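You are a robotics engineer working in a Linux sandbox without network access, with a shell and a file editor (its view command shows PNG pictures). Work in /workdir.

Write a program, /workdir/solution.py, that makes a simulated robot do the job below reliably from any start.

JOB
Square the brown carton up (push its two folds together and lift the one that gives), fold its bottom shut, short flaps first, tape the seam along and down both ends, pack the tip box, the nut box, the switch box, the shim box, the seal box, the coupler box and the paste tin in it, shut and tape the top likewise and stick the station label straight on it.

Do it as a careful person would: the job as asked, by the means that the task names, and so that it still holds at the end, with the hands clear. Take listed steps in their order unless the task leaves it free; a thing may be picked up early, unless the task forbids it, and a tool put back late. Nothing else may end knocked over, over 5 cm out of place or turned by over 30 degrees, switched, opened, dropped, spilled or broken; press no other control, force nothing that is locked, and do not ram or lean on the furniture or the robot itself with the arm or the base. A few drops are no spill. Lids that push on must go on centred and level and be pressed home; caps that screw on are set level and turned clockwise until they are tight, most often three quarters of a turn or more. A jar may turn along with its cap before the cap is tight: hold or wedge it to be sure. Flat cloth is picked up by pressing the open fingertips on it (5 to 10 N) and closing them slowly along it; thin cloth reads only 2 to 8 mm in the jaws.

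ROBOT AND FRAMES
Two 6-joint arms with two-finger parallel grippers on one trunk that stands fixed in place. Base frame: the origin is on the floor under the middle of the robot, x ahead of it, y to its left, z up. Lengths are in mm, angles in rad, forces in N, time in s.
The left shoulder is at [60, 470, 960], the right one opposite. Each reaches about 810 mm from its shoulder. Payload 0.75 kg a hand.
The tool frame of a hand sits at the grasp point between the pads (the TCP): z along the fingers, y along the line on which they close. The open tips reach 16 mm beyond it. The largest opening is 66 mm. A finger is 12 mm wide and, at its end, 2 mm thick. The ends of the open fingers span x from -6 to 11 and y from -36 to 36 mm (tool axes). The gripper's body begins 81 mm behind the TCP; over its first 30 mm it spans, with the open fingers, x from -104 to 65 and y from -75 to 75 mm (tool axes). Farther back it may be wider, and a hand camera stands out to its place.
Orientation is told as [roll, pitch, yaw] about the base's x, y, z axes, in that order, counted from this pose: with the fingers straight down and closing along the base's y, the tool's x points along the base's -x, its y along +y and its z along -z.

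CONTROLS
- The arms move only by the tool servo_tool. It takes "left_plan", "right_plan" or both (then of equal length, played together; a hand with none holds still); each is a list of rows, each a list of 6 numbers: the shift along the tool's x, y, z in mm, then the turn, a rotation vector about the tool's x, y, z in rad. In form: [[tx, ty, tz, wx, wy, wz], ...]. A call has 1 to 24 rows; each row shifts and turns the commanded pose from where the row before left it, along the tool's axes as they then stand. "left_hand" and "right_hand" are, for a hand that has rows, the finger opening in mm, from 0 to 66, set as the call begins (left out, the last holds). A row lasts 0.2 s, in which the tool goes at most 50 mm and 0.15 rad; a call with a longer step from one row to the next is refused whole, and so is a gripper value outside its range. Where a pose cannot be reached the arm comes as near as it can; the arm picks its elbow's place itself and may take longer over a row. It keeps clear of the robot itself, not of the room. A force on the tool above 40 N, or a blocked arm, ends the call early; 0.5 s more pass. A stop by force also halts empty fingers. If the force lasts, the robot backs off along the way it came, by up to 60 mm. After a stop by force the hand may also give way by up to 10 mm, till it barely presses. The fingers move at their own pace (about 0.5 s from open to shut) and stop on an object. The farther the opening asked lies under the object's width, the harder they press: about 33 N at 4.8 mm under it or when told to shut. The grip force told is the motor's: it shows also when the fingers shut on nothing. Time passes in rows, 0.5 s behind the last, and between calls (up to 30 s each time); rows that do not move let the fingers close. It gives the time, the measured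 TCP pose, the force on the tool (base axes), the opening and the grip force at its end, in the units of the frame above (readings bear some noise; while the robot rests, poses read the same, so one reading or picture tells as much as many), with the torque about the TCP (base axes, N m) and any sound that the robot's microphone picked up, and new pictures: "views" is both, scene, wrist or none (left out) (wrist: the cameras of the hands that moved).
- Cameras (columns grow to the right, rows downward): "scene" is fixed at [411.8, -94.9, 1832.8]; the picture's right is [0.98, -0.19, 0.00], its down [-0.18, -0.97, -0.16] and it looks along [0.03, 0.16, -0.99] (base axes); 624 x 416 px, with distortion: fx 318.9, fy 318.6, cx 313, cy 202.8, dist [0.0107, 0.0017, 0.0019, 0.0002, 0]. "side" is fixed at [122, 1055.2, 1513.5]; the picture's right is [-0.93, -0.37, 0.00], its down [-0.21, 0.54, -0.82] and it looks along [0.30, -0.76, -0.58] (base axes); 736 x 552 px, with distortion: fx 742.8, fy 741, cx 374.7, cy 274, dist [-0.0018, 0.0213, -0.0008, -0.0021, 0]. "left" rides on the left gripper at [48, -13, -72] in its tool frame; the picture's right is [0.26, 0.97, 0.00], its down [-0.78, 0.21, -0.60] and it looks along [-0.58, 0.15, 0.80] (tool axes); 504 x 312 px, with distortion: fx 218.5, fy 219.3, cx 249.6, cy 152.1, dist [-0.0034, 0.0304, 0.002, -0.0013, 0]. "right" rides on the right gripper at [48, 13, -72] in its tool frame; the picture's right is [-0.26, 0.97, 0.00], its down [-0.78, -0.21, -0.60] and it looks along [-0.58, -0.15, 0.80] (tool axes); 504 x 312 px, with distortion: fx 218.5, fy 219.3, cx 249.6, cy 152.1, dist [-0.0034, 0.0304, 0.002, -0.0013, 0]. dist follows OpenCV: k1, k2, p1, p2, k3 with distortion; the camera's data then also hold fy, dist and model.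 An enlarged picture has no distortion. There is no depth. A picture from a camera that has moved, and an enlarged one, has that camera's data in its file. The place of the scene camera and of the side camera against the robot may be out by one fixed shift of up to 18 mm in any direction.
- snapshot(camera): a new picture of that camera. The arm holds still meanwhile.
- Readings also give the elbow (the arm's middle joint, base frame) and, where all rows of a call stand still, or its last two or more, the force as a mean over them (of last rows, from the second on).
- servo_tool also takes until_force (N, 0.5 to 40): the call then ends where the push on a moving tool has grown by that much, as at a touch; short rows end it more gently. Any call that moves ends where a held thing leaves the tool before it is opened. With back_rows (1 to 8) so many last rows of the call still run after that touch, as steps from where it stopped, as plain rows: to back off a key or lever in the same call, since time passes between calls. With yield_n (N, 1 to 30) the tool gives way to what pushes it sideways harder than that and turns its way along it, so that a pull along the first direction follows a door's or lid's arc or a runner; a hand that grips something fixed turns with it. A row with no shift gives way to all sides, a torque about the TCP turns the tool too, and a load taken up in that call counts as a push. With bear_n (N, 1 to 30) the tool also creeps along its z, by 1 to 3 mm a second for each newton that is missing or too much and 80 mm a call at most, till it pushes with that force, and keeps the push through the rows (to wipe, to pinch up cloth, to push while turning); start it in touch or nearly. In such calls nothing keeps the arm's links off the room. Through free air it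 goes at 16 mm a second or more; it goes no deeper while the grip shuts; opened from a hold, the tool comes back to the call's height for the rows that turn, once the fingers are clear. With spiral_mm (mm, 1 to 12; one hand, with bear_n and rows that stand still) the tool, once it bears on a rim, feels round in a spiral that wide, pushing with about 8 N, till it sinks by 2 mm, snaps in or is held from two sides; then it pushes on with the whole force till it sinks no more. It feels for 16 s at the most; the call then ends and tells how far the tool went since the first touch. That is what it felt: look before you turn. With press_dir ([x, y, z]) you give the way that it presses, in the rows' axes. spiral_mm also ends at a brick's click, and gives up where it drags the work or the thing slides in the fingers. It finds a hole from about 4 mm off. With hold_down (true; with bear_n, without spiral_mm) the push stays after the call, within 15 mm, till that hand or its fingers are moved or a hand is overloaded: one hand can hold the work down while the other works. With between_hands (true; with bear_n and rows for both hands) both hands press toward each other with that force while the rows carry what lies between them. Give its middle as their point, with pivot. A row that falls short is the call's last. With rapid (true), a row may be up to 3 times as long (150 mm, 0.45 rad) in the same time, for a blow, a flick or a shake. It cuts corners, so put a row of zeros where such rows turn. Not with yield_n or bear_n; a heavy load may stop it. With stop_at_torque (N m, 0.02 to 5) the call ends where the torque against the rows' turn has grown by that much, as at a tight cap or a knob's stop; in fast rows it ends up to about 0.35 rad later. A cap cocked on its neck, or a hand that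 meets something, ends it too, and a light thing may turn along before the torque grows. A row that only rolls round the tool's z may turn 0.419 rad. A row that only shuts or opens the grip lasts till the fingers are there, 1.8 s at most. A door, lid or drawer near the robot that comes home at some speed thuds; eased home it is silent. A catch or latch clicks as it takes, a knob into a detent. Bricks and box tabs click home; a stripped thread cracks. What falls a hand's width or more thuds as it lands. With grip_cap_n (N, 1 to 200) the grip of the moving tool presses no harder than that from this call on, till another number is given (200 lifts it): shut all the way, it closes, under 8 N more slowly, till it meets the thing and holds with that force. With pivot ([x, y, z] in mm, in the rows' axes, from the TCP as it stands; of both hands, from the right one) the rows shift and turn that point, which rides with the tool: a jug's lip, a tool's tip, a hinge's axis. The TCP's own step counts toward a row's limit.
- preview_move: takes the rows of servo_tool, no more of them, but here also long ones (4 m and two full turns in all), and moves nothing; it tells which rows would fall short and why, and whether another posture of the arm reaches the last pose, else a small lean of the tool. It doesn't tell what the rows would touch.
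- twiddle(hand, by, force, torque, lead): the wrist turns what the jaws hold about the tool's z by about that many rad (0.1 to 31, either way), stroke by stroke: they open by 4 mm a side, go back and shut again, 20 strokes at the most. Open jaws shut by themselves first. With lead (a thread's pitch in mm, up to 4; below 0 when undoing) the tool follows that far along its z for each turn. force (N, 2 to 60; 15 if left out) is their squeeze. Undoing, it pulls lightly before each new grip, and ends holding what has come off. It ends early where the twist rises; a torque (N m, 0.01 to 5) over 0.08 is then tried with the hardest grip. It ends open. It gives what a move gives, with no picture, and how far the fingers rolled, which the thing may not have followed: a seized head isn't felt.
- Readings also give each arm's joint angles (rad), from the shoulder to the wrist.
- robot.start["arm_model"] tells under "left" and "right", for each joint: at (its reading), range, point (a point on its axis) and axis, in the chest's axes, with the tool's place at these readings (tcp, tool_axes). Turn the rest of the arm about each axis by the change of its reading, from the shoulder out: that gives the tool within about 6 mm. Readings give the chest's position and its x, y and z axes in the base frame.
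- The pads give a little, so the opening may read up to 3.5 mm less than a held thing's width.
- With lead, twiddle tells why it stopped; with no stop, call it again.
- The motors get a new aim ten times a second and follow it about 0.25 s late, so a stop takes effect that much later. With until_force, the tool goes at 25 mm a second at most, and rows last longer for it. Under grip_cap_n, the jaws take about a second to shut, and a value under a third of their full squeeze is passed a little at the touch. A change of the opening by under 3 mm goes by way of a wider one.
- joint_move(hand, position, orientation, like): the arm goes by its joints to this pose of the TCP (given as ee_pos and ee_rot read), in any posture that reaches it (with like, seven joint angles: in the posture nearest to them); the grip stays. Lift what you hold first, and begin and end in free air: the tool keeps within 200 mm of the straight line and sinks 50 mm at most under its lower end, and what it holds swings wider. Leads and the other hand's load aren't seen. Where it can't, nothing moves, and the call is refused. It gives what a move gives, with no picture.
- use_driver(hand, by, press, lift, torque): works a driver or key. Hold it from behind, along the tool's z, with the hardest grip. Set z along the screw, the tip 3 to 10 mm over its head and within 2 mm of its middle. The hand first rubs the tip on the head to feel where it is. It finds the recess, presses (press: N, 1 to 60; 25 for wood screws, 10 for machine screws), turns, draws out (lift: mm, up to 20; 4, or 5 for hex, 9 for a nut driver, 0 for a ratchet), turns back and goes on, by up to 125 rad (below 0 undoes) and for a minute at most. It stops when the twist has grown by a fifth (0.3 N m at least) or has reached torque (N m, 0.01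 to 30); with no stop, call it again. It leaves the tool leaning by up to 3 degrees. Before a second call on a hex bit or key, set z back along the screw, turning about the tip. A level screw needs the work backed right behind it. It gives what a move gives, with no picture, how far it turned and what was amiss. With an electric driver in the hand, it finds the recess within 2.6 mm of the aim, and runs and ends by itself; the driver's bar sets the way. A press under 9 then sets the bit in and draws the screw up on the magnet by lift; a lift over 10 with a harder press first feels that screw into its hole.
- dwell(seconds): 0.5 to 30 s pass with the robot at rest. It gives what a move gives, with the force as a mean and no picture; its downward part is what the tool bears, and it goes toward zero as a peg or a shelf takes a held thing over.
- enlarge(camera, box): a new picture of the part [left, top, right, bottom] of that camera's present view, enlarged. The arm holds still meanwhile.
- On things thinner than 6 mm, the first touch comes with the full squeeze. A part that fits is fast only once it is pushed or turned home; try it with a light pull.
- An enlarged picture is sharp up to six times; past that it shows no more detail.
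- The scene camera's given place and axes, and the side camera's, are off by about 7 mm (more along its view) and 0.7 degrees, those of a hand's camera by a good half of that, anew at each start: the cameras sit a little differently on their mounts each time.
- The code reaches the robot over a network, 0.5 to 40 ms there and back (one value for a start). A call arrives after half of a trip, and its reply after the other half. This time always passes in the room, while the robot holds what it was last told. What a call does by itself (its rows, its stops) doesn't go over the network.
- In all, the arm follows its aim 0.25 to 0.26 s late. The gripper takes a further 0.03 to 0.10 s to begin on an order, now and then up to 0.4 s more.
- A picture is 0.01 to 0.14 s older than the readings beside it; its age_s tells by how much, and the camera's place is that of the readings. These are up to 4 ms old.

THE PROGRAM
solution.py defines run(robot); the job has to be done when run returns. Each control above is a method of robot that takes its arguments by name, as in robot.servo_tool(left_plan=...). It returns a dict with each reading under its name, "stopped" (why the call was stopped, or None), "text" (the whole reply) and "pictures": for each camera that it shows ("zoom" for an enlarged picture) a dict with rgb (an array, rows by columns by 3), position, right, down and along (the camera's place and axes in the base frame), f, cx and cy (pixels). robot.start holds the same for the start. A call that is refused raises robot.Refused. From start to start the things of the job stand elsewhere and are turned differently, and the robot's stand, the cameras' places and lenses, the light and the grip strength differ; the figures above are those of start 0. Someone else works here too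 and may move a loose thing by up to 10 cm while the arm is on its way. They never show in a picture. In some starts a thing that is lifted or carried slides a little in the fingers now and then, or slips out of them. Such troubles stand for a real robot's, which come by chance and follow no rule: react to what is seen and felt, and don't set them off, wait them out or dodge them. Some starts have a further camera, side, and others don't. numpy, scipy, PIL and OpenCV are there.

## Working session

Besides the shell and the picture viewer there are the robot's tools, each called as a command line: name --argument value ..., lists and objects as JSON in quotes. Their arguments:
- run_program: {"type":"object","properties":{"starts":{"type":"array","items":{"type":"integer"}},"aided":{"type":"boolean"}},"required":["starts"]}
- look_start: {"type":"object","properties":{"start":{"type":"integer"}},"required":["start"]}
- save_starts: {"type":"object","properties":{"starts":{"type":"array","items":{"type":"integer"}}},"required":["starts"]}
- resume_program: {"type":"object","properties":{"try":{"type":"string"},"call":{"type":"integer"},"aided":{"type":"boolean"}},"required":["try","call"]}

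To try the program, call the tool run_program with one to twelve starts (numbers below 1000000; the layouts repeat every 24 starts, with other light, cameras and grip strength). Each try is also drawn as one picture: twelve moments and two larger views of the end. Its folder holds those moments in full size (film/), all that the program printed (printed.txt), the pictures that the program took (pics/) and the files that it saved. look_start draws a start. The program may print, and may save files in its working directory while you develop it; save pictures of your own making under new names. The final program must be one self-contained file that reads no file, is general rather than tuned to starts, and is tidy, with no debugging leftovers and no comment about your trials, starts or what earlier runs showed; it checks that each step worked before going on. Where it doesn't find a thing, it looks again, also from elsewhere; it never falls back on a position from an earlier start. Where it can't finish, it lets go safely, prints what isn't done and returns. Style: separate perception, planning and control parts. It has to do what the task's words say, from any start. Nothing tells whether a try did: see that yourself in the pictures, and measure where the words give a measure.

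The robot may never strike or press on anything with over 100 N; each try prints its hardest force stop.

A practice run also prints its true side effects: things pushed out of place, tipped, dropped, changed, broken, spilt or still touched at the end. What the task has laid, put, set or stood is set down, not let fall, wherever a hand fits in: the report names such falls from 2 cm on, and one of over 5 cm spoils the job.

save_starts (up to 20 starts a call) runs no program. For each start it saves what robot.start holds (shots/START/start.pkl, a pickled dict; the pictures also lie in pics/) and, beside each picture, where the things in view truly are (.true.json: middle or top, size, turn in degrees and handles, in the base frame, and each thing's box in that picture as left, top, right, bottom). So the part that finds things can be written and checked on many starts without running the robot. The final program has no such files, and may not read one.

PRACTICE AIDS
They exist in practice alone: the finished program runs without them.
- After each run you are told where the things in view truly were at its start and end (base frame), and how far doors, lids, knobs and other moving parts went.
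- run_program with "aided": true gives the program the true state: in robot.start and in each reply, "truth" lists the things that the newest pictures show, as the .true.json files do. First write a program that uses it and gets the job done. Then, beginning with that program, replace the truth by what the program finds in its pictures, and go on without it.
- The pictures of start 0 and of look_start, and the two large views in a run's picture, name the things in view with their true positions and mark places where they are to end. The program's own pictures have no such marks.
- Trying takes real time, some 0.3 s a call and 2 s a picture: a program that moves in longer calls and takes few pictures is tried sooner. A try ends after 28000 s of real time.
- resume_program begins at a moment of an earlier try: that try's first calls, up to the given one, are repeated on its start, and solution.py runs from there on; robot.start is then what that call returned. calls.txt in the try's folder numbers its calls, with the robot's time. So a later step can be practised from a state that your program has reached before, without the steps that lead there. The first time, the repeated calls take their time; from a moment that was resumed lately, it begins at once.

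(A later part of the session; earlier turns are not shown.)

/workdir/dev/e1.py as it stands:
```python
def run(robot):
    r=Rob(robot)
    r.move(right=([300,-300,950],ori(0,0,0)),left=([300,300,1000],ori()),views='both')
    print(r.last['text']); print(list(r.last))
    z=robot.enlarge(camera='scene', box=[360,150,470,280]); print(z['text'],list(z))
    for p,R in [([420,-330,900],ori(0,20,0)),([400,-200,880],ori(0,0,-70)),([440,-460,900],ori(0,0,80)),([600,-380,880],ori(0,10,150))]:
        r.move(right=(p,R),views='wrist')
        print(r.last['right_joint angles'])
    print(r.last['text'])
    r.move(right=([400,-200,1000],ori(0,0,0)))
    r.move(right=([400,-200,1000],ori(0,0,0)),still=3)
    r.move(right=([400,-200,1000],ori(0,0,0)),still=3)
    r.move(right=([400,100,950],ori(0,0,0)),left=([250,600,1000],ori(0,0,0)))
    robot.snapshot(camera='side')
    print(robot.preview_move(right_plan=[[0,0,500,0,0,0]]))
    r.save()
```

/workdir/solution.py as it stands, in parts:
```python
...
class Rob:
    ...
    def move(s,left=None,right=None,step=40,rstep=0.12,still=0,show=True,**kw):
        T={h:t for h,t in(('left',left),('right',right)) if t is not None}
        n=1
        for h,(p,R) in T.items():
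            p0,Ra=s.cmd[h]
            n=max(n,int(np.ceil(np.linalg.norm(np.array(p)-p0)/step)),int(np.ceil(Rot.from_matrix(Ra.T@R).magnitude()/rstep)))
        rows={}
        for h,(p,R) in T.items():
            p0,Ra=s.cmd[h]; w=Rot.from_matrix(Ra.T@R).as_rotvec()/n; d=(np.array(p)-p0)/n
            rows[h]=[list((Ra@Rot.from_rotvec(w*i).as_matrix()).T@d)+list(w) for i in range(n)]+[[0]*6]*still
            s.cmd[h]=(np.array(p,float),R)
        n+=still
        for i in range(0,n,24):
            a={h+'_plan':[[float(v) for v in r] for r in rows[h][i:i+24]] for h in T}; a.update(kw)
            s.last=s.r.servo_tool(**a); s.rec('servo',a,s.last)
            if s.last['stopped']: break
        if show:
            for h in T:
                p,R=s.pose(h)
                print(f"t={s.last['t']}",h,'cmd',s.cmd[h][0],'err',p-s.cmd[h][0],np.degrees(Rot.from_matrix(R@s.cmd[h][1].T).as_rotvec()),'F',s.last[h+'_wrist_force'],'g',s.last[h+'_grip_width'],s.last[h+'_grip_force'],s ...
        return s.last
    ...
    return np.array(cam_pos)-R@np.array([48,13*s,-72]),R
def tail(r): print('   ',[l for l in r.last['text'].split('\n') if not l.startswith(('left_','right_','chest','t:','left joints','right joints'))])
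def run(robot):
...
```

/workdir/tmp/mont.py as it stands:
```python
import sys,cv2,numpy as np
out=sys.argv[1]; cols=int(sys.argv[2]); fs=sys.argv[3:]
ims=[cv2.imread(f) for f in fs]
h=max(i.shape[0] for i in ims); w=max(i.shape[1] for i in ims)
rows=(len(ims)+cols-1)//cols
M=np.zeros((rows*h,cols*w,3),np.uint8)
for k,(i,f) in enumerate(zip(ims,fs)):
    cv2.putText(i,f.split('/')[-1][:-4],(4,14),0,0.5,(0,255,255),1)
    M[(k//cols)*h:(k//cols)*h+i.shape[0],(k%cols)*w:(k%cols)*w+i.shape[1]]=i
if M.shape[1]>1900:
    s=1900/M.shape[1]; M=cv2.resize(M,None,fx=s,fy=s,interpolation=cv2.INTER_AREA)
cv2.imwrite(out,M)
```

```bash
cd /workdir; R=runs/005_start1; head -20 $R/printed.txt | cut -c1-330; python3 tmp/mont.py tmp/a.png 3 $R/pics/00[368]_zoom.png $R/pics/011_{left,right}.png $R/pics/015_right.png;  python3 tmp/mont.py tmp/b.png 3 $R/pics/01[23467]_zoom.png
```

```text
t=2.3 left cmd [ 300.  300. 1000.] err [ 0.   2.1 -2.5] [0.3 0.5 0.1] F [1.7, -0.2, -0.9] g 66.0 0.1 
t=2.3 right cmd [ 330. -300.  950.] err [ 0.   2.4 -0.2] [ 0.1  0.5 -0. ] F [6.7, 3.7, 0.0] g 66.0 0.0 
t=4.4 right cmd [ 556.  -335.4  872.7] err [-11.7   4.1   2. ] [ 0.5 -1.3 -0.9] F [-9.6, -2.2, 0.6] g 66.0 0.0 
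t=7.6 right cmd [ 548.5 -274.   848. ] err [-12.6   4.2  -9.2] [ 0.4  0.3 -0.4] F [12.6, 5.1, -3.0] g 66.0 0.0 
t=10.6 right cmd [ 417.6 -300.4 1064.3] err [-14.8   4.4  -7.9] [ 0.   0.2 -1.2] F [2.3, 0.8, -3.3] g 66.0 0.1 
t=14.8 left cmd [380.4 112.6 996.8] err [-2.2  0.9 -2.4] [ 0.7  0.2 -0.1] F [-6.0, 3.4, -0.7] g 66.0 0.1 
t=14.8 right cmd [ 380. -150. 1000.] err [-13.2   3.2   0.9] [-0.  -1.3 -0.6] F [-2.3, -2.3, 2.5] g 66.0 0.0 
t=18.5 left cmd [ 300.  150. 1050.] err [ 4.1  0.3 -4.4] [ 0.6 -0.1 -0.1] F [7.7, -3.0, -3.8] g 66.0 0.0 
t=18.5 right cmd [ 300. -100. 1050.] err [-12.    3.7  -9.1] [-0.3 -0.4 -0.8] F [0.7, 0.2, -5.6] g 66.0 0.0 
t=20.2 left cmd [ 300.  150. 1050.] err [ 2.8  0.  -3.9] [ 0.4  0.4 -0. ] F [6.8, -2.3, -3.9] g 0.0 25.5 
t=20.2 right cmd [ 300. -100. 1050.] err [-12.2   4.2  -8.1] [-0.3 -0.6 -0.8] F [1.9, 1.0, -5.7] g 0.0 25.6 
t=23.8 left cmd [ 300.  300. 1000.] err [-1.4  1.4  0. ] [-0.4 -0.2  0.3] F [-4.5, 4.0, -2.8] g 0.0 26.0 
t=23.8 right cmd [ 290. -130.  800.] err [-5.8  5.  -0.1] [ 0.6 -1.6 -0.9] F [-2.8, -5.2, 0.6] g 0.0 25.3 
t=26.6 right cmd [ 290. -130.  730.] err [-5.1  6.5 26. ] [ 0.4 -1.5 -0.9] F [-0.2, -1.4, 0.6] g 0.0 25.8 stopped in row 11 (right hand): the force on the tool changed by as much as was asked; the commanded pose now lies on the row's line, as far along as the tool got
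    ["stopped in row 11 (right hand): the force on the tool changed by as much as was asked; the commanded pose now lies on the row's line, as far along as the tool got"]
t=27.6 right cmd [ 290. -130.  780.] err [-7.2  2.5 16.9] [-0.3 -1.2 -1. ] F [1.8, 2.6, -4.9] g 0.0 26.0 
    []
[ 287.4 -133.8  795.6] 28.4
    []
t=29.1 right cmd [ 290. -130.  770.] err [-1.8 -1.9 -2.6] [-0.6  0.3  0.2] F [-0.4, -0.9, 2.7] g 0.0 26.0 
```

View /workdir/tmp/a.png

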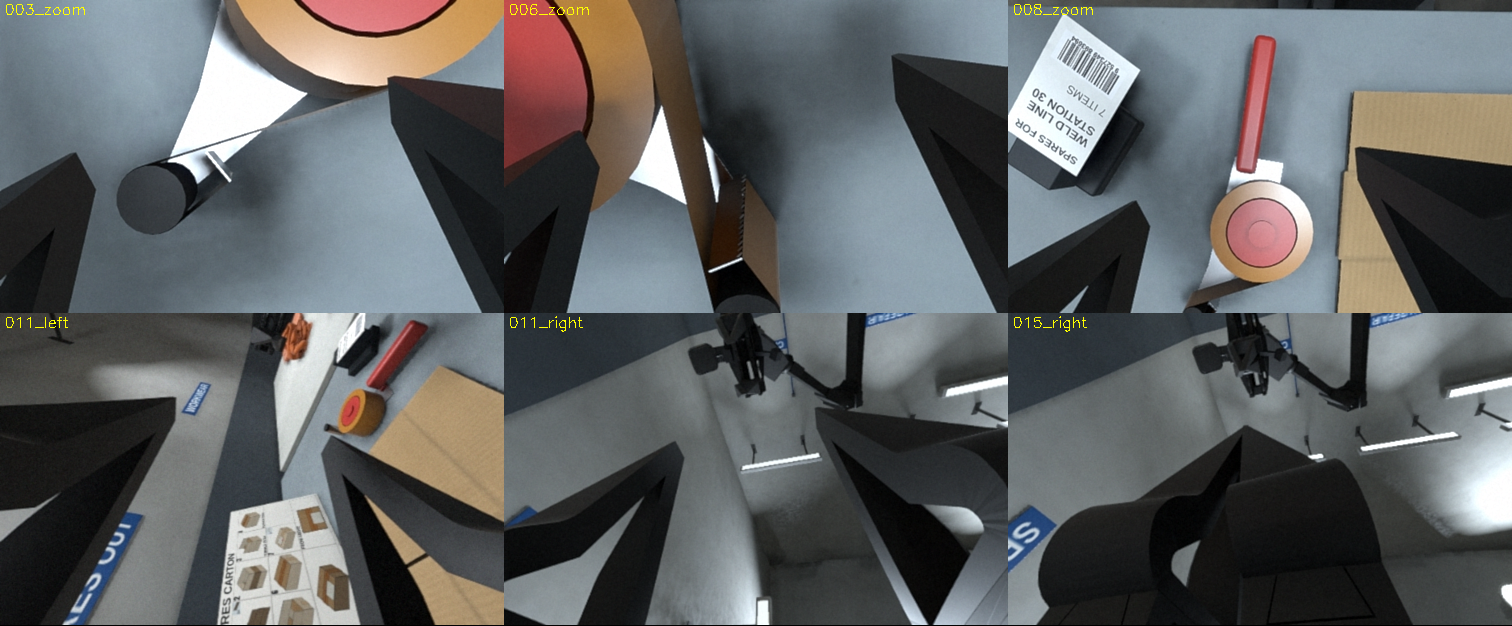

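View /workdir/tmp/b.png

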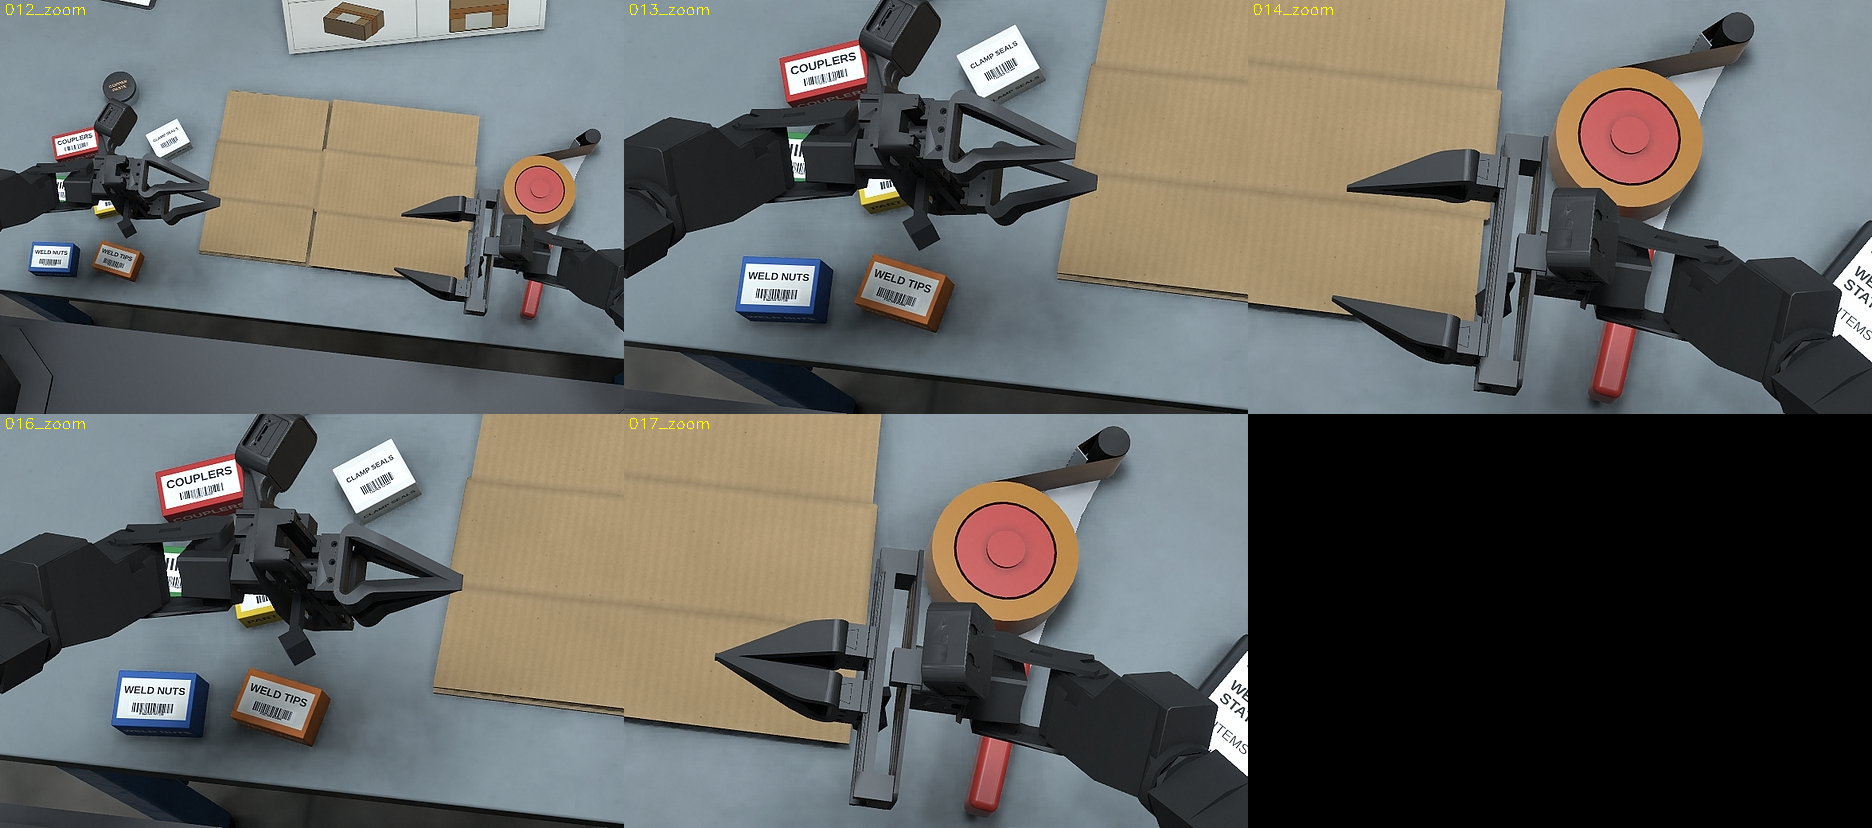

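```bash
cd /workdir; cat > tmp/ortho.py <<'E'
import pickle,numpy as np,cv2,json,glob
def proj(p,X):
    d=X-p['position']; z=d@p['along']; x=d@p['right']/z; y=d@p['down']/z
    if 'dist' in p:
        k1,k2,p1,p2,k3=p['dist']; r2=x*x+y*y; f=1+k1*r2+k2*r2*r2
        x,y=x*f+2*p1*x*y+p2*(r2+2*x*x),y*f+p1*(r2+2*y*y)+2*p2*x*y
    return np.stack([p['f']*x+p['cx'],p.get('fy',p['f'])*y+p['cy']],-1)
ims=[]
for s in range(24):
    d=pickle.load(open(f'shots/{s}/start.pkl','rb'));p=d['pictures']['scene']
    T={}
    for f in glob.glob(f'shots/{s}/pics/*.true.json'):
        for t in json.load(open(f))['things']: T[t['name']]=t
    print(s,T['brown carton inside']['top'],T['brown carton inside']['yaw'],{k:v for k,v in T.get('red tape gun',{}).items() if k in('centre','size','yaw','handles')},T['station label']['centre'],T['station label']['yaw'],d['left_ee_pos'],d['right_ee_pos'])
    k=2.75
    Y,X=np.meshgrid(650-k*np.arange(472),950-k*np.arange(300))
    uv=proj(p,np.stack([X,Y,0*X+745],-1)).astype(np.float32)
    im=cv2.remap(p['rgb'][:,:,::-1],uv[...,0],uv[...,1],1)
    for x in range(200,1000,100):
        for y in range(-600,700,100): cv2.circle(im,(int((650-y)/k),int((950-x)/k)),2 if (x,y)==(400,0) else 0,(0,255,255),-1)
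    cv2.putText(im,str(s),(10,30),0,1,(0,255,255),2); ims.append(im)
cv2.imwrite('tmp/a.png',np.vstack([np.hstack(ims[i:i+4]) for i in range(0,24,4)]))
E
python3 tmp/ortho.py
```

```text
0 [372.0, 125.0, 828.0] -85.0 {} [633.0, -436.0, 815.0] -86.0 [375.5, 371.0, 1065.0] [286.6, 17.3, 948.5]
1 [407.0, 100.0, 828.0] -91.0 {} [332.0, -458.0, 815.0] -126.0 [326.7, 353.5, 995.4] [287.4, 12.8, 948.6]
2 [336.0, 94.0, 828.0] -77.0 {} [495.0, -450.0, 815.0] -77.0 [364.3, 472.5, 1065.9] [285.3, 35.1, 947.7]
3 [379.0, 111.0, 828.0] -82.0 {} [403.0, -458.0, 815.0] -101.0 [386.8, 372.6, 1003.0] [287.1, -5.8, 948.8]
4 [392.0, 96.0, 828.0] -87.0 {} [416.0, -462.0, 815.0] -77.0 [363.3, 382.3, 1000.2] [352.8, 5.1, 972.8]
5 [312.0, 97.0, 828.0] -69.0 {} [328.0, -451.0, 815.0] -120.0 [335.3, 377.4, 1011.5] [287.5, 8.3, 948.4]
6 [372.0, 129.0, 828.0] -96.0 {} [334.0, -469.0, 815.0] -114.0 [341.3, 395.3, 979.0] [287.4, -10.9, 949.0]
7 [299.0, 101.0, 828.0] -76.0 {} [365.0, -486.0, 815.0] -106.0 [393.7, 426.9, 977.0] [352.2, -1.6, 983.5]
8 [316.0, 94.0, 828.0] -81.0 {} [516.0, -462.0, 815.0] -119.0 [353.1, 386.7, 1016.0] [351.7, -13.1, 971.9]
9 [352.0, 125.0, 828.0] -86.0 {} [398.0, -496.0, 815.0] -76.0 [340.6, 466.4, 1009.4] [287.3, -6.3, 949.2]
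10 [363.0, 124.0, 828.0] -98.0 {} [328.0, -471.0, 815.0] -122.0 [344.8, 385.2, 1040.5] [284.3, 42.8, 947.6]
11 [402.0, 113.0, 828.0] -78.0 {} [421.0, -459.0, 815.0] -103.0 [327.3, 383.9, 1077.6] [286.5, -30.0, 1034.5]
12 [368.0, 105.0, 828.0] -90.0 {} [403.0, -445.0, 815.0] -90.0 [343.1, 328.8, 994.0] [287.4, -19.2, 1019.6]
13 [368.0, 105.0, 828.0] -90.0 {} [403.0, -445.0, 815.0] -90.0 [362.4, 388.9, 1069.8] [287.5, 13.0, 948.4]
14 [368.0, 105.0, 828.0] -90.0 {} [403.0, -445.0, 815.0] -90.0 [399.1, 370.7, 1027.9] [285.9, 35.3, 948.1]
15 [368.0, 105.0, 828.0] -90.0 {} [403.0, -445.0, 815.0] -90.0 [360.9, 400.1, 995.8] [286.4, 32.1, 948.3]
16 [368.0, 105.0, 828.0] -90.0 {} [403.0, -445.0, 815.0] -90.0 [324.9, 405.6, 1015.4] [288.3, -1.9, 1009.0]
17 [368.0, 105.0, 828.0] -90.0 {} [403.0, -445.0, 815.0] -90.0 [320.7, 352.5, 1036.2] [286.4, 29.4, 981.0]
18 [368.0, 105.0, 828.0] -90.0 {} [403.0, -445.0, 815.0] -90.0 [379.8, 413.2, 1011.5] [286.2, 23.2, 948.0]
19 [368.0, 105.0, 828.0] -90.0 {} [403.0, -445.0, 815.0] -90.0 [417.6, 408.7, 1044.5] [287.8, 3.4, 948.7]
20 [368.0, 105.0, 828.0] -90.0 {} [403.0, -445.0, 815.0] -90.0 [312.0, 376.4, 1026.6] [287.1, 13.7, 948.1]
21 [368.0, 105.0, 828.0] -90.0 {} [403.0, -445.0, 815.0] -90.0 [312.7, 419.3, 1078.4] [288.5, 7.0, 1035.1]
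22 [368.0, 105.0, 828.0] -90.0 {} [403.0, -445.0, 815.0] -90.0 [356.9, 387.4, 1025.2] [286.8, 18.7, 948.1]
23 [368.0, 105.0, 828.0] -90.0 {} [403.0, -445.0, 815.0] -90.0 [310.5, 315.4, 1019.5] [287.4, 18.4, 977.9]
```

View /workdir/tmp/a.png

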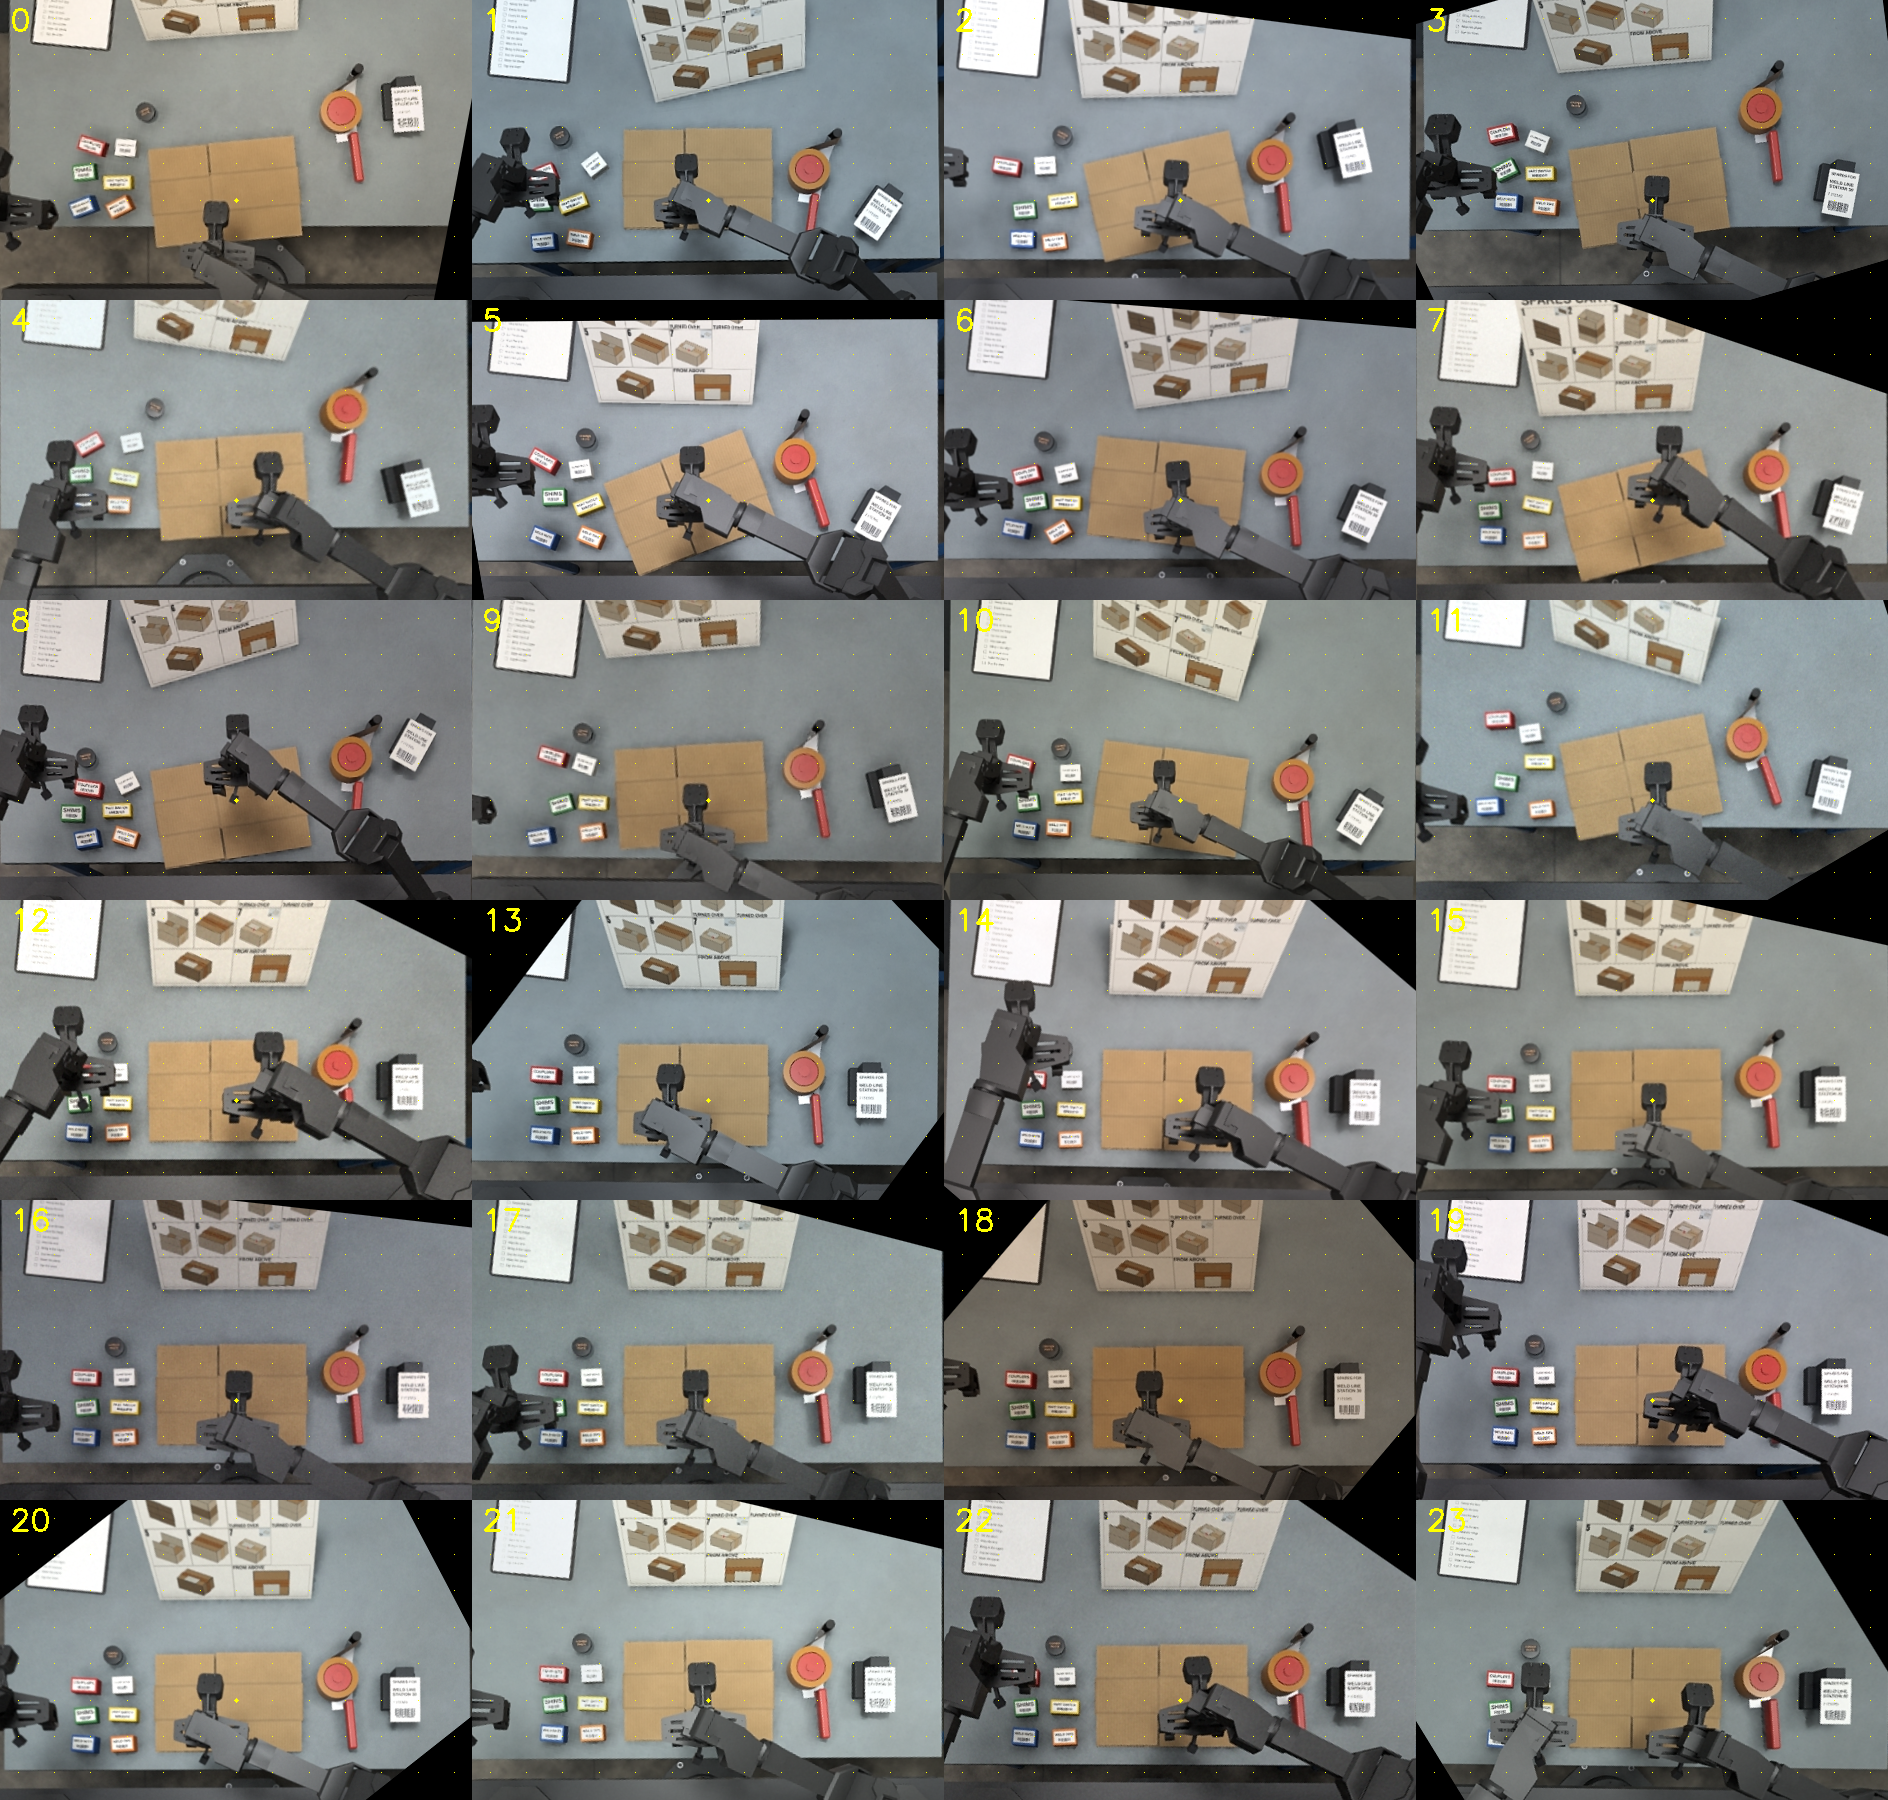

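```bash
cd /workdir
cat > dev/kin.py <<'E'
import numpy as np, json, pickle, time
import cv2
from scipy.spatial.transform import Rotation as Rot
np.set_printoptions(precision=1,suppress=True,linewidth=200)
R0=np.diag([-1.,1,-1])
EX,EY,EZ=np.eye(3)
SH={'left':np.array([60,470,960.]),'right':np.array([60,-470,960.])}
SG={'left':-1.,'right':1.}
LO=np.array([-3.054,-1.815,0.2,-3.054,-1.832,-3.054]); HI=np.array([3.054,1.221,3.106,3.054,2.199,3.054])
UP,FORE,HAND,BEND=305.94,300.,199.7,0.1974
def V(*a): return np.array(a,float)
def rpy2R(r): return Rot.from_euler('xyz',r).as_matrix()@R0
def R2rpy(R): return Rot.from_matrix(R@R0).as_euler('xyz')
def ori(roll=0,pitch=0,yaw=0): return rpy2R(np.radians([roll,pitch,yaw]))
def unit(v): v=np.array(v,float); return v/np.linalg.norm(v)
def rexp(w): return cv2.Rodrigues(np.array(w,float))[0]
def rlog(R): return Rot.from_matrix(R).as_rotvec()
def rot(a,deg): return rexp(unit(a)*np.radians(deg))
def sind(a): return np.sin(np.radians(a))
def cosd(a): return np.cos(np.radians(a))
def axes(z,y=None,x=None):
    z=unit(z)
    if y is not None: x=unit(np.cross(y,z))
    y=unit(np.cross(z,x)); x=np.cross(y,z)
    return np.column_stack([x,y,z])
def aim(az,down,roll=0):
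    "fingers point toward azimuth az, down degrees under level; roll 0: jaws level, dummy camera on top"
    z=V(cosd(az)*cosd(down),sind(az)*cosd(down),-sind(down))
    return axes(z,y=[-sind(az),cosd(az),0])@rot(EZ,roll)
def tip(p,R,off=(0,0,16)): return (np.array(p,float)-R@np.array(off,float),R)
def fk(h,q,full=False):
    s=SG[h]
    A=rexp(EZ*s*q[0]); E=SH[h]+A@rexp(EY*(q[1]+BEND))@EZ*UP
    B=A@rexp(EY*(q[1]+q[2])); W=E+B@EZ*FORE
    R=B@rexp(EZ*s*q[3])@rexp(EY*q[4])@rexp(EZ*s*q[5])
    return (W+R@EZ*HAND,R,E,W) if full else (W+R@EZ*HAND,R)
def ik(h,p,R):
    s=SG[h]; d=p-R[:,2]*HAND-SH[h]; D=np.linalg.norm(d)
    c=(D*D-UP*UP-FORE*FORE)/(2*UP*FORE)
    if c>1: return []
    az=np.arctan2(d[1],d[0]); e=np.arccos(c)
    q2=np.arctan2(np.hypot(d[0],d[1]),d[2])-np.arctan2(FORE*np.sin(e),UP+FORE*c)-BEND; q3=e+BEND
    M=(rexp(EZ*az)@rexp(EY*(q2+q3))).T@R
    b=np.arccos(np.clip(M[2,2],-1,1))
    return [V(s*az,q2,q3,s*np.arctan2(k*M[1,2],k*M[0,2]),k*b,s*np.arctan2(k*M[2,1],-k*M[2,0])) for k in(1,-1)]
def margin(q): return min((q-LO).min(),(HI-q).min())
def wrap(a): return (a+np.pi)%(2*np.pi)-np.pi
def interp(a,b,t): return (a[0]+(b[0]-a[0])*t,a[1]@rexp(rlog(a[1].T@b[1])*t))
def nsteps(a,b,step,rstep): return max(1,int(np.ceil(max(np.linalg.norm(b[0]-a[0])/step,np.linalg.norm(rlog(a[1].T@b[1]))/rstep))))
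def track(h,q,poses):
    "follow poses from q; returns joints list or None"
    out=[q]; a=fk(h,q)
    for b in poses:
        n=nsteps(a,b,15,0.05)
        for i in range(1,n+1):
            S=ik(h,*interp(a,b,i/n))
            if not S: return None
            q=min((q+wrap(c-q) for c in S),key=lambda c:np.abs(c-q).sum()); out.append(q)
        a=b
    return np.array(out)
def report(h,poses):
    S=ik(h,*poses[0])
    if not S: print(h,'first unreachable')
    for q in S:
        Q=track(h,q,poses[1:])
        if Q is None: print(h,'unreachable',[i for i,p in enumerate(poses) if not ik(h,*p)]); return
        print(h,'margin %.2f'%min(margin(x) for x in Q),'min|q5| %.2f'%np.abs(Q[:,4]).min(),'lo',np.degrees(Q.min(0)).round(),'hi',np.degrees(Q.max(0)).round())
E
cat > dev/rob.py <<'E'
class Rob:
    def __init__(s,robot):
        s.r=robot; s.log=[]; s.T={}; s.last=robot.start
        if 't' not in s.last: s.last=robot.dwell(seconds=0.5)
        s.take(s.last)
        s.cmd={h:s.pose(h) for h in('left','right')}
    def take(s,res):
        for t in res.get('truth',[]): s.T[t['name'].replace('brown carton ','')]=t
        s.fresh=[t['name'].replace('brown carton ','') for t in res.get('truth',[])]
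        s.log.append({k:v for k,v in res.items() if k!='pictures'})
        if 't' in res: s.last=res
        return res
    def pose(s,h): return np.array(s.last[h+'_ee_pos'],float),rpy2R(s.last[h+'_ee_rot'])
    def q(s,h): return np.delete(np.array(s.last[h+'_joint angles']),2)
    def save(s): pickle.dump(s.log,open('log.pkl','wb'))
    def extra(s): return [l for l in s.last['text'].split('\n') if not l.startswith(('left_','right_','chest','t:','left joints','right joints','stops so'))] or ''
    def show(s,hs):
        for h in hs:
            p,R=s.pose(h)
            print(f"t={s.last['t']}",h[0],'tip',p+16*R[:,2],'err',p-s.cmd[h][0],'F',s.last[h+'_wrist_force'],'g',s.last[h+'_grip_width'],s.last[h+'_grip_force'],s.extra())
    def snap(s,cam='side'): return s.take(s.r.snapshot(camera=cam))
    def zoom(s,cam,c,rad):
        p=s.cams[cam] if hasattr(s,'cams') and cam in s.cams else None
        if p is None:
            p=s.r.start['pictures'].get(cam) or s.snap(cam)['pictures'][cam]
            s.cams={**getattr(s,'cams',{}),cam:p}
        d=np.array(c)-p['position']; z=d@p['along']; u=p['f']*(d@p['right'])/z+p['cx']; v=p['f']*(d@p['down'])/z+p['cy']; r=p['f']*rad/z
        H,W=p['rgb'].shape[:2]
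        return s.take(s.r.enlarge(camera=cam,box=[int(max(0,u-r*W/H)),int(max(0,v-r)),int(min(W,u+r*W/H)),int(min(H,v+r))]))
    def state(s):
        o=[]
        for n in s.fresh:
            t=s.T[n]
            if 'now' in t: o.append(''.join(w[0] for w in n.split())+'=%d'%t['now'])
            elif n in('brown carton','red tape gun'): o.append(f"{n[:3]}{t['centre']} y{t['yaw']} t{t['tilt']}")
        print('    ',' '.join(sorted(o)))
    def jump(s,h,pose,then=(),branch=None):
        best=[]
        for k,q in enumerate(ik(h,*pose)):
            Q=track(h,q,list(then))
            if Q is not None and branch in(None,k): best.append((min(0.2,min(margin(x) for x in Q))-0.005*np.abs(q-s.q(h)).sum(),q))
        q=max(best,key=lambda b:b[0])[1]
        s.take(s.r.joint_move(hand=h,position=[float(v) for v in pose[0]],orientation=[float(v) for v in R2rpy(pose[1])],like=[float(v) for v in np.insert(q,2,0)]))
        s.cmd[h]=pose; s.show([h])
    def move(s,left=None,right=None,step=40,rstep=0.12,still=0,show=True,**kw):
        T={h:(t if isinstance(t,list) else [t]) for h,t in(('left',left),('right',right)) if t is not None}
        T={h:[s.cmd[h]]+[(np.array(p,float),R) for p,R in t] for h,t in T.items()}
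        P={h:[s.cmd[h]] for h in T}
        for h in T:
            Q=track(h,s.q(h),T[h][1:])
            if Q is None or min(margin(x) for x in Q)<0: print('WARNING',h,'path infeasible',None if Q is None else (np.degrees(Q.min(0)),np.degrees(Q.max(0))))
        for k in range(len(next(iter(T.values())))-1):
            n=max(nsteps(t[k],t[k+1],step,rstep) for t in T.values())
            for h,t in T.items(): P[h]+=[interp(t[k],t[k+1],(i+1)/n) for i in range(n)]
        for h in P: P[h]+=[P[h][-1]]*still
        N=len(P[h])-1
        for i in range(0,N,24):
            j=min(N,i+24)
            a={h+'_plan':[[float(v) for v in np.r_[p[k][1].T@(p[k+1][0]-p[k][0]),rlog(p[k][1].T@p[k+1][1])]] for k in range(i,j)] for h,p in P.items()}
            a.update({k:v for k,v in kw.items() if k!='views' or j==N})
            s.take(s.r.servo_tool(**a))
            for h in P: s.cmd[h]=P[h][j]
            if s.last['stopped'] or 'out of reach' in s.last['text']:
                for h in P: s.cmd[h]=s.pose(h)
                break
        if show: s.show(T)
        return s.last
    def grip(s,h,w,**kw): return s.move(**{h:s.cmd[h],h+'_hand':w},still=2,**kw)
    def shift(s,h,d,**kw): return s.move(**{h:(s.cmd[h][0]+np.array(d,float),s.cmd[h][1])},**kw)
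E
cat > dev/e3.py <<'E'
RL=aim(90,115); 
def rp(a,ext=0):
    return tip(V(413,-15-(170+ext)*cosd(a),743+(170+ext)*sind(a))+V(0,-sind(a),-cosd(a))*3,aim(80,55-0.35*a))
def run(robot):
    r=Rob(robot)
    r.jump('left',tip([413,245,800],RL))
    R=aim(80,60)
    r.move(right=tip([413,-205,800],R),right_hand=30)
    r.move(left=tip([413,238,746],RL),right=tip([413,-200,746],R),left_hand=50)
    r.zoom('side',[413,0,780],200); r.state()
    r.move(right=tip([413,-178,746],R),step=5,views='wrist')
    r.move(right=[rp(a,-8) for a in(5,10,20,30)],step=10)
    r.zoom('side',[413,0,780],200); r.state()
    r.move(right=[rp(a,-8) for a in(40,50,60)],step=10)
    r.zoom('side',[413,0,780],200); r.state(); r.show(['left'])
    r.move(right=[rp(a,-8) for a in(70,80)],step=10)
    r.zoom('side',[413,0,780],200); r.state(); r.show(['left'])
    r.move(right=[rp(a,-8) for a in(70,60,50,40)],step=10)
    r.zoom('side',[413,0,780],200); r.state(); r.show(['left'])
    r.save()
E
cat > mk <<'E'
#!/bin/bash
cat dev/kin.py dev/rob.py "${@/#/dev/}" > solution.py
E
chmod +x mk; ./mk e3.py; python3 -c "
from solution import *
L=pickle.load(open('runs/005_start1/log.pkl','rb'))
for n,kw,r in L[:10:2]:
  for h in SH:
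    q=np.delete(r[h+'_joint angles'],2); p,R=fk(h,q); print(p-r[h+'_ee_pos'],np.degrees(rlog(R.T@rpy2R(r[h+'_ee_rot']))),min(np.abs(c-q).max() for c in ik(h,p,R)))
report('left',[tip([413,245,800],RL),tip([413,238,746],RL)]); report('right',[rp(a) for a in range(0,100,10)])
"
```

```text
[ 0.1 -0.3  0.3] [ 0.1  0.  -0.1] 2.220446049250313e-16
[0.4 0.2 0.2] [-0.  -0.   0.1] 4.85722573273506e-17
[ 0.1 -0.2  0.2] [-0.  -0.1 -0.1] 2.220446049250313e-16
[ 0.4 -0.2 -0.1] [ 0.1 -0.   0.1] 4.440892098500626e-16
[ 0.1 -0.2 -0.3] [-0. -0. -0.] 4.440892098500626e-16
[ 0.5  0.  -0.6] [-0.1 -0.1  0. ] 1.1102230246251565e-16
[ 0.7 -0.1 -0. ] [ 0.  -0.  -0.1] 4.163336342344337e-16
[ 0.1  0.1 -0.7] [-0.  -0.1  0. ] 4.85722573273506e-16
[-0.1 -0.9 -0.3] [ 0.  -0.1 -0.1] 2.220446049250313e-16
[-0.1 -0.  -0.4] [ 0.  -0.1 -0.1] 3.3306690738754696e-16
left margin 0.68 min|q5| 0.59 lo [ 21.  23. 114.  38.  34.  74.] hi [ 22.  31. 114.  45.  40.  82.]
left margin 0.57 min|q5| 0.59 lo [  21.   23.  114. -142.  -40. -106.] hi [  22.   31.  114. -135.  -34.  -98.]
right margin 0.63 min|q5| 0.50 lo [  25.   20.  106.   75.   29. -129.] hi [  39.   34.  118.  106.   39. -120.]
right margin 0.63 min|q5| 0.50 lo [  25.   20.  106. -105.  -39.   51.] hi [ 39.  34. 118. -74. -29.  60.]
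```

```bash
cd /workdir; sed -i 's/V(413,-15/V(385,-15/; s/aim(80,55-0.35\*a)/aim(80,68-0.5*a)/; s/R=aim(80,60)/R=aim(80,68)/; s/\[413,-/[385,-/g; s/\[413,2/[395,2/g; s/right_hand=30/right_hand=0/' dev/e3.py; ./mk e3.py
```

```text
(no output)
```

run_program --starts '[12]' --aided true

```text
start 12: the program ran to its end; ended at 17 s after 13 calls; force stops 0; side effects: spares left is still touched; picture: runs/006_start12/film.png
truly, at the start (base frame, mm): brown carton middle [413.0, 105.0, 742.0], turned -90.0 degrees; tip box middle [298.0, 305.0, 756.0], turned -87.0 degrees; brown carton inside top [368.0, 105.0, 828.0], turned -90.0 degrees; nut box middle [298.0, 410.0, 758.0], turned -94.0 degrees; switch box middle [378.0, 305.0, 754.0], turned -92.0 degrees; shim box middle [378.0, 410.0, 751.0], turned -85.0 degrees; seal box middle [458.0, 305.0, 755.0], turned -88.0 degrees; coupler box middle [458.0, 410.0, 755.0], turned -93.0 degrees; paste tin middle [538.0, 330.0, 757.0], turned -90.0 degrees; station label middle [403.0, -445.0, 815.0], turned -90.0 degrees; brown carton back bottom flap middle [319.0, -65.0, 752.0], turned to 0.0 degrees (shut 90.0, open 0.0); brown carton back wall middle [413.0, -65.0, 752.0], turned to 178.0 degrees (shut 90.0, open 0.0); brown carton front bottom flap middle [319.0, 105.0, 742.0], turned to 0.0 degrees (shut 90.0, open 0.0); brown carton left bottom flap middle [323.0, 140.0, 749.0], turned to 0.0 degrees (shut 90.0, open 0.0); brown carton left wall middle [413.0, 140.0, 749.0], turned to 2.0 degrees (shut 90.0, open 0.0); brown carton left top flap middle [503.0, 140.0, 749.0], turned to 0.0 degrees (shut 90.0, open 0.0)
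truly, at the end (base frame, mm): brown carton middle [415.0, 112.0, 742.0], turned -91.0 degrees; tip box middle [298.0, 305.0, 756.0], turned -87.0 degrees; brown carton inside top [371.0, 113.0, 828.0], turned -91.0 degrees; nut box middle [298.0, 410.0, 758.0], turned -94.0 degrees; switch box middle [378.0, 305.0, 754.0], turned -92.0 degrees; shim box middle [378.0, 410.0, 751.0], turned -85.0 degrees; seal box middle [458.0, 305.0, 755.0], turned -88.0 degrees; coupler box middle [458.0, 410.0, 755.0], turned -93.0 degrees; paste tin middle [538.0, 330.0, 757.0], turned -90.0 degrees; station label middle [403.0, -445.0, 815.0], turned -90.0 degrees; brown carton left wall middle [416.0, 147.0, 749.0], turned to 2.0 degrees (shut 90.0, open 0.0); brown carton left bottom flap middle [326.0, 149.0, 749.0], turned to 0.0 degrees (shut 90.0, open 0.0); brown carton back wall middle [411.0, -58.0, 752.0], turned to 178.0 degrees (shut 90.0, open 0.0); brown carton front bottom flap middle [321.0, 114.0, 742.0], turned to 0.0 degrees (shut 90.0, open 0.0); brown carton left top flap middle [506.0, 144.0, 749.0], turned to 0.0 degrees (shut 90.0, open 0.0); brown carton back bottom flap middle [317.0, -56.0, 752.0], turned to 0.0 degrees (shut 90.0, open 0.0)
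truly, parts that move: brown carton back bottom flap turns from 90 (shut) to 0 (open) degrees: 0 at the start, 0 to 0 on the way, 0 at the end; brown carton back wall turns from 90 (shut) to 0 (open) degrees: 178 at the start, 178 to 178 on the way, 178 at the end; brown carton front bottom flap turns from 90 (shut) to 0 (open) degrees: 0 at the start, 0 to 0 on the way, 0 at the end; brown carton left bottom flap turns from 90 (shut) to 0 (open) degrees: 0 at the start, 0 to 0 on the way, 0 at the end; brown carton left wall turns from 90 (shut) to 0 (open) degrees: 2 at the start, 2 to 2 on the way, 2 at the end; brown carton left top flap turns from 90 (shut) to 0 (open) degrees: 0 at the start, 0 to 0 on the way, 0 at the end; brown carton front top flap turns from 90 (shut) to 0 (open) degrees: 0 at the start, 0 to 0 on the way, 0 at the end; brown carton right wall turns from 90 (shut) to 0 (open) degrees: 2 at the start, 2 to 2 on the way, 2 at the end
t=1.5 l tip [393.5 245.2 799. ] err [-1.4  0.1 -1. ] F [1.1, 0.2, 3.1] g 66.0 0.1 
t=4.7 r tip [ 388.5 -200.5  806.8] err [3.4 4.2 6.7] F [1.8, 1.0, 3.4] g 0.0 16.2 
t=5.7 l tip [391.7 239.9 744.5] err [-3.2  1.7 -1.4] F [-0.5, 1.2, 2.8] g 50.0 0.1 
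t=5.7 r tip [ 386.5 -195.4  752.1] err [1.4 4.3 6. ] F [1.1, -0.4, 2.8] g 0.0 16.0 
     bbf=0 bro[413.0, 105.0, 742.0] y-90.0 t0 bw=178 lbf=0 ltf=0 lw=2 red[431.0, -288.0, 769.0] y5.0 t0
t=7.2 r tip [ 383.5 -180.4  747.8] err [-1.5 -2.6  1.8] F [-4.7, -5.0, 3.9] g 0.0 16.9 
t=9.6 r tip [ 383.1 -154.7  816.8] err [-1.7  2.1 -4.6] F [5.7, 4.6, -4.8] g 0.0 17.0 
     bro[415.0, 112.0, 742.0] y-91.0 t0 bw=178 fbf=0 lbf=0 lw=2 rbf=0 rw=2
t=12.0 r tip [ 381.8 -100.9  874.4] err [-3.  -2.2 -7.2] F [-0.5, 0.0, -4.8] g 0.0 16.9 
     bro[415.0, 112.0, 742.0] y-91.0 t0 bw=178 fbf=0 lbf=0 ltf=0 lw=2 rw=2
t=12.0 l tip [392.2 240.9 743.2] err [-2.7  2.7 -2.7] F [-0.8, 1.9, 2.8] g 50.0 0.1 
t=13.8 r tip [385.2 -47.8 904.7] err [ 0.2 -1.7  2.7] F [-4.7, -3.8, 2.8] g 0.0 16.8 
     bro[415.0, 112.0, 742.0] y-91.0 t0 bw=178 fbf=0 lbf=0 ltf=0 lw=2 rw=2
t=13.8 l tip [392.1 240.9 743.1] err [-2.8  2.7 -2.8] F [-0.4, 1.0, 3.1] g 50.0 0.0 
t=16.8 r tip [ 385.  -139.3  846.6] err [0.2 1.5 1.6] F [4.4, 2.7, -1.2] g 0.0 16.0 
     bro[415.0, 112.0, 742.0] y-91.0 t0 bw=178 fbf=0 lbf=0 lw=2 rbf=0 rw=2
t=16.8 l tip [392.2 241.  743.3] err [-2.7  2.8 -2.6] F [-0.7, 1.1, 2.3] g 50.0 0.1
```

```bash
cd /workdir; cat > sh <<'E'
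#!/bin/bash
# montage of the last run's pictures: sh [glob] [cols]
R=$(ls -dt runs/* | head -1); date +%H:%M; echo $R
python3 tmp/mont.py tmp/a.png ${2:-3} $(ls $R/pics/${1:-*}.png | grep -v /000_)
E
chmod +x sh; ./sh
```

```text
22:28
runs/006_start12
```

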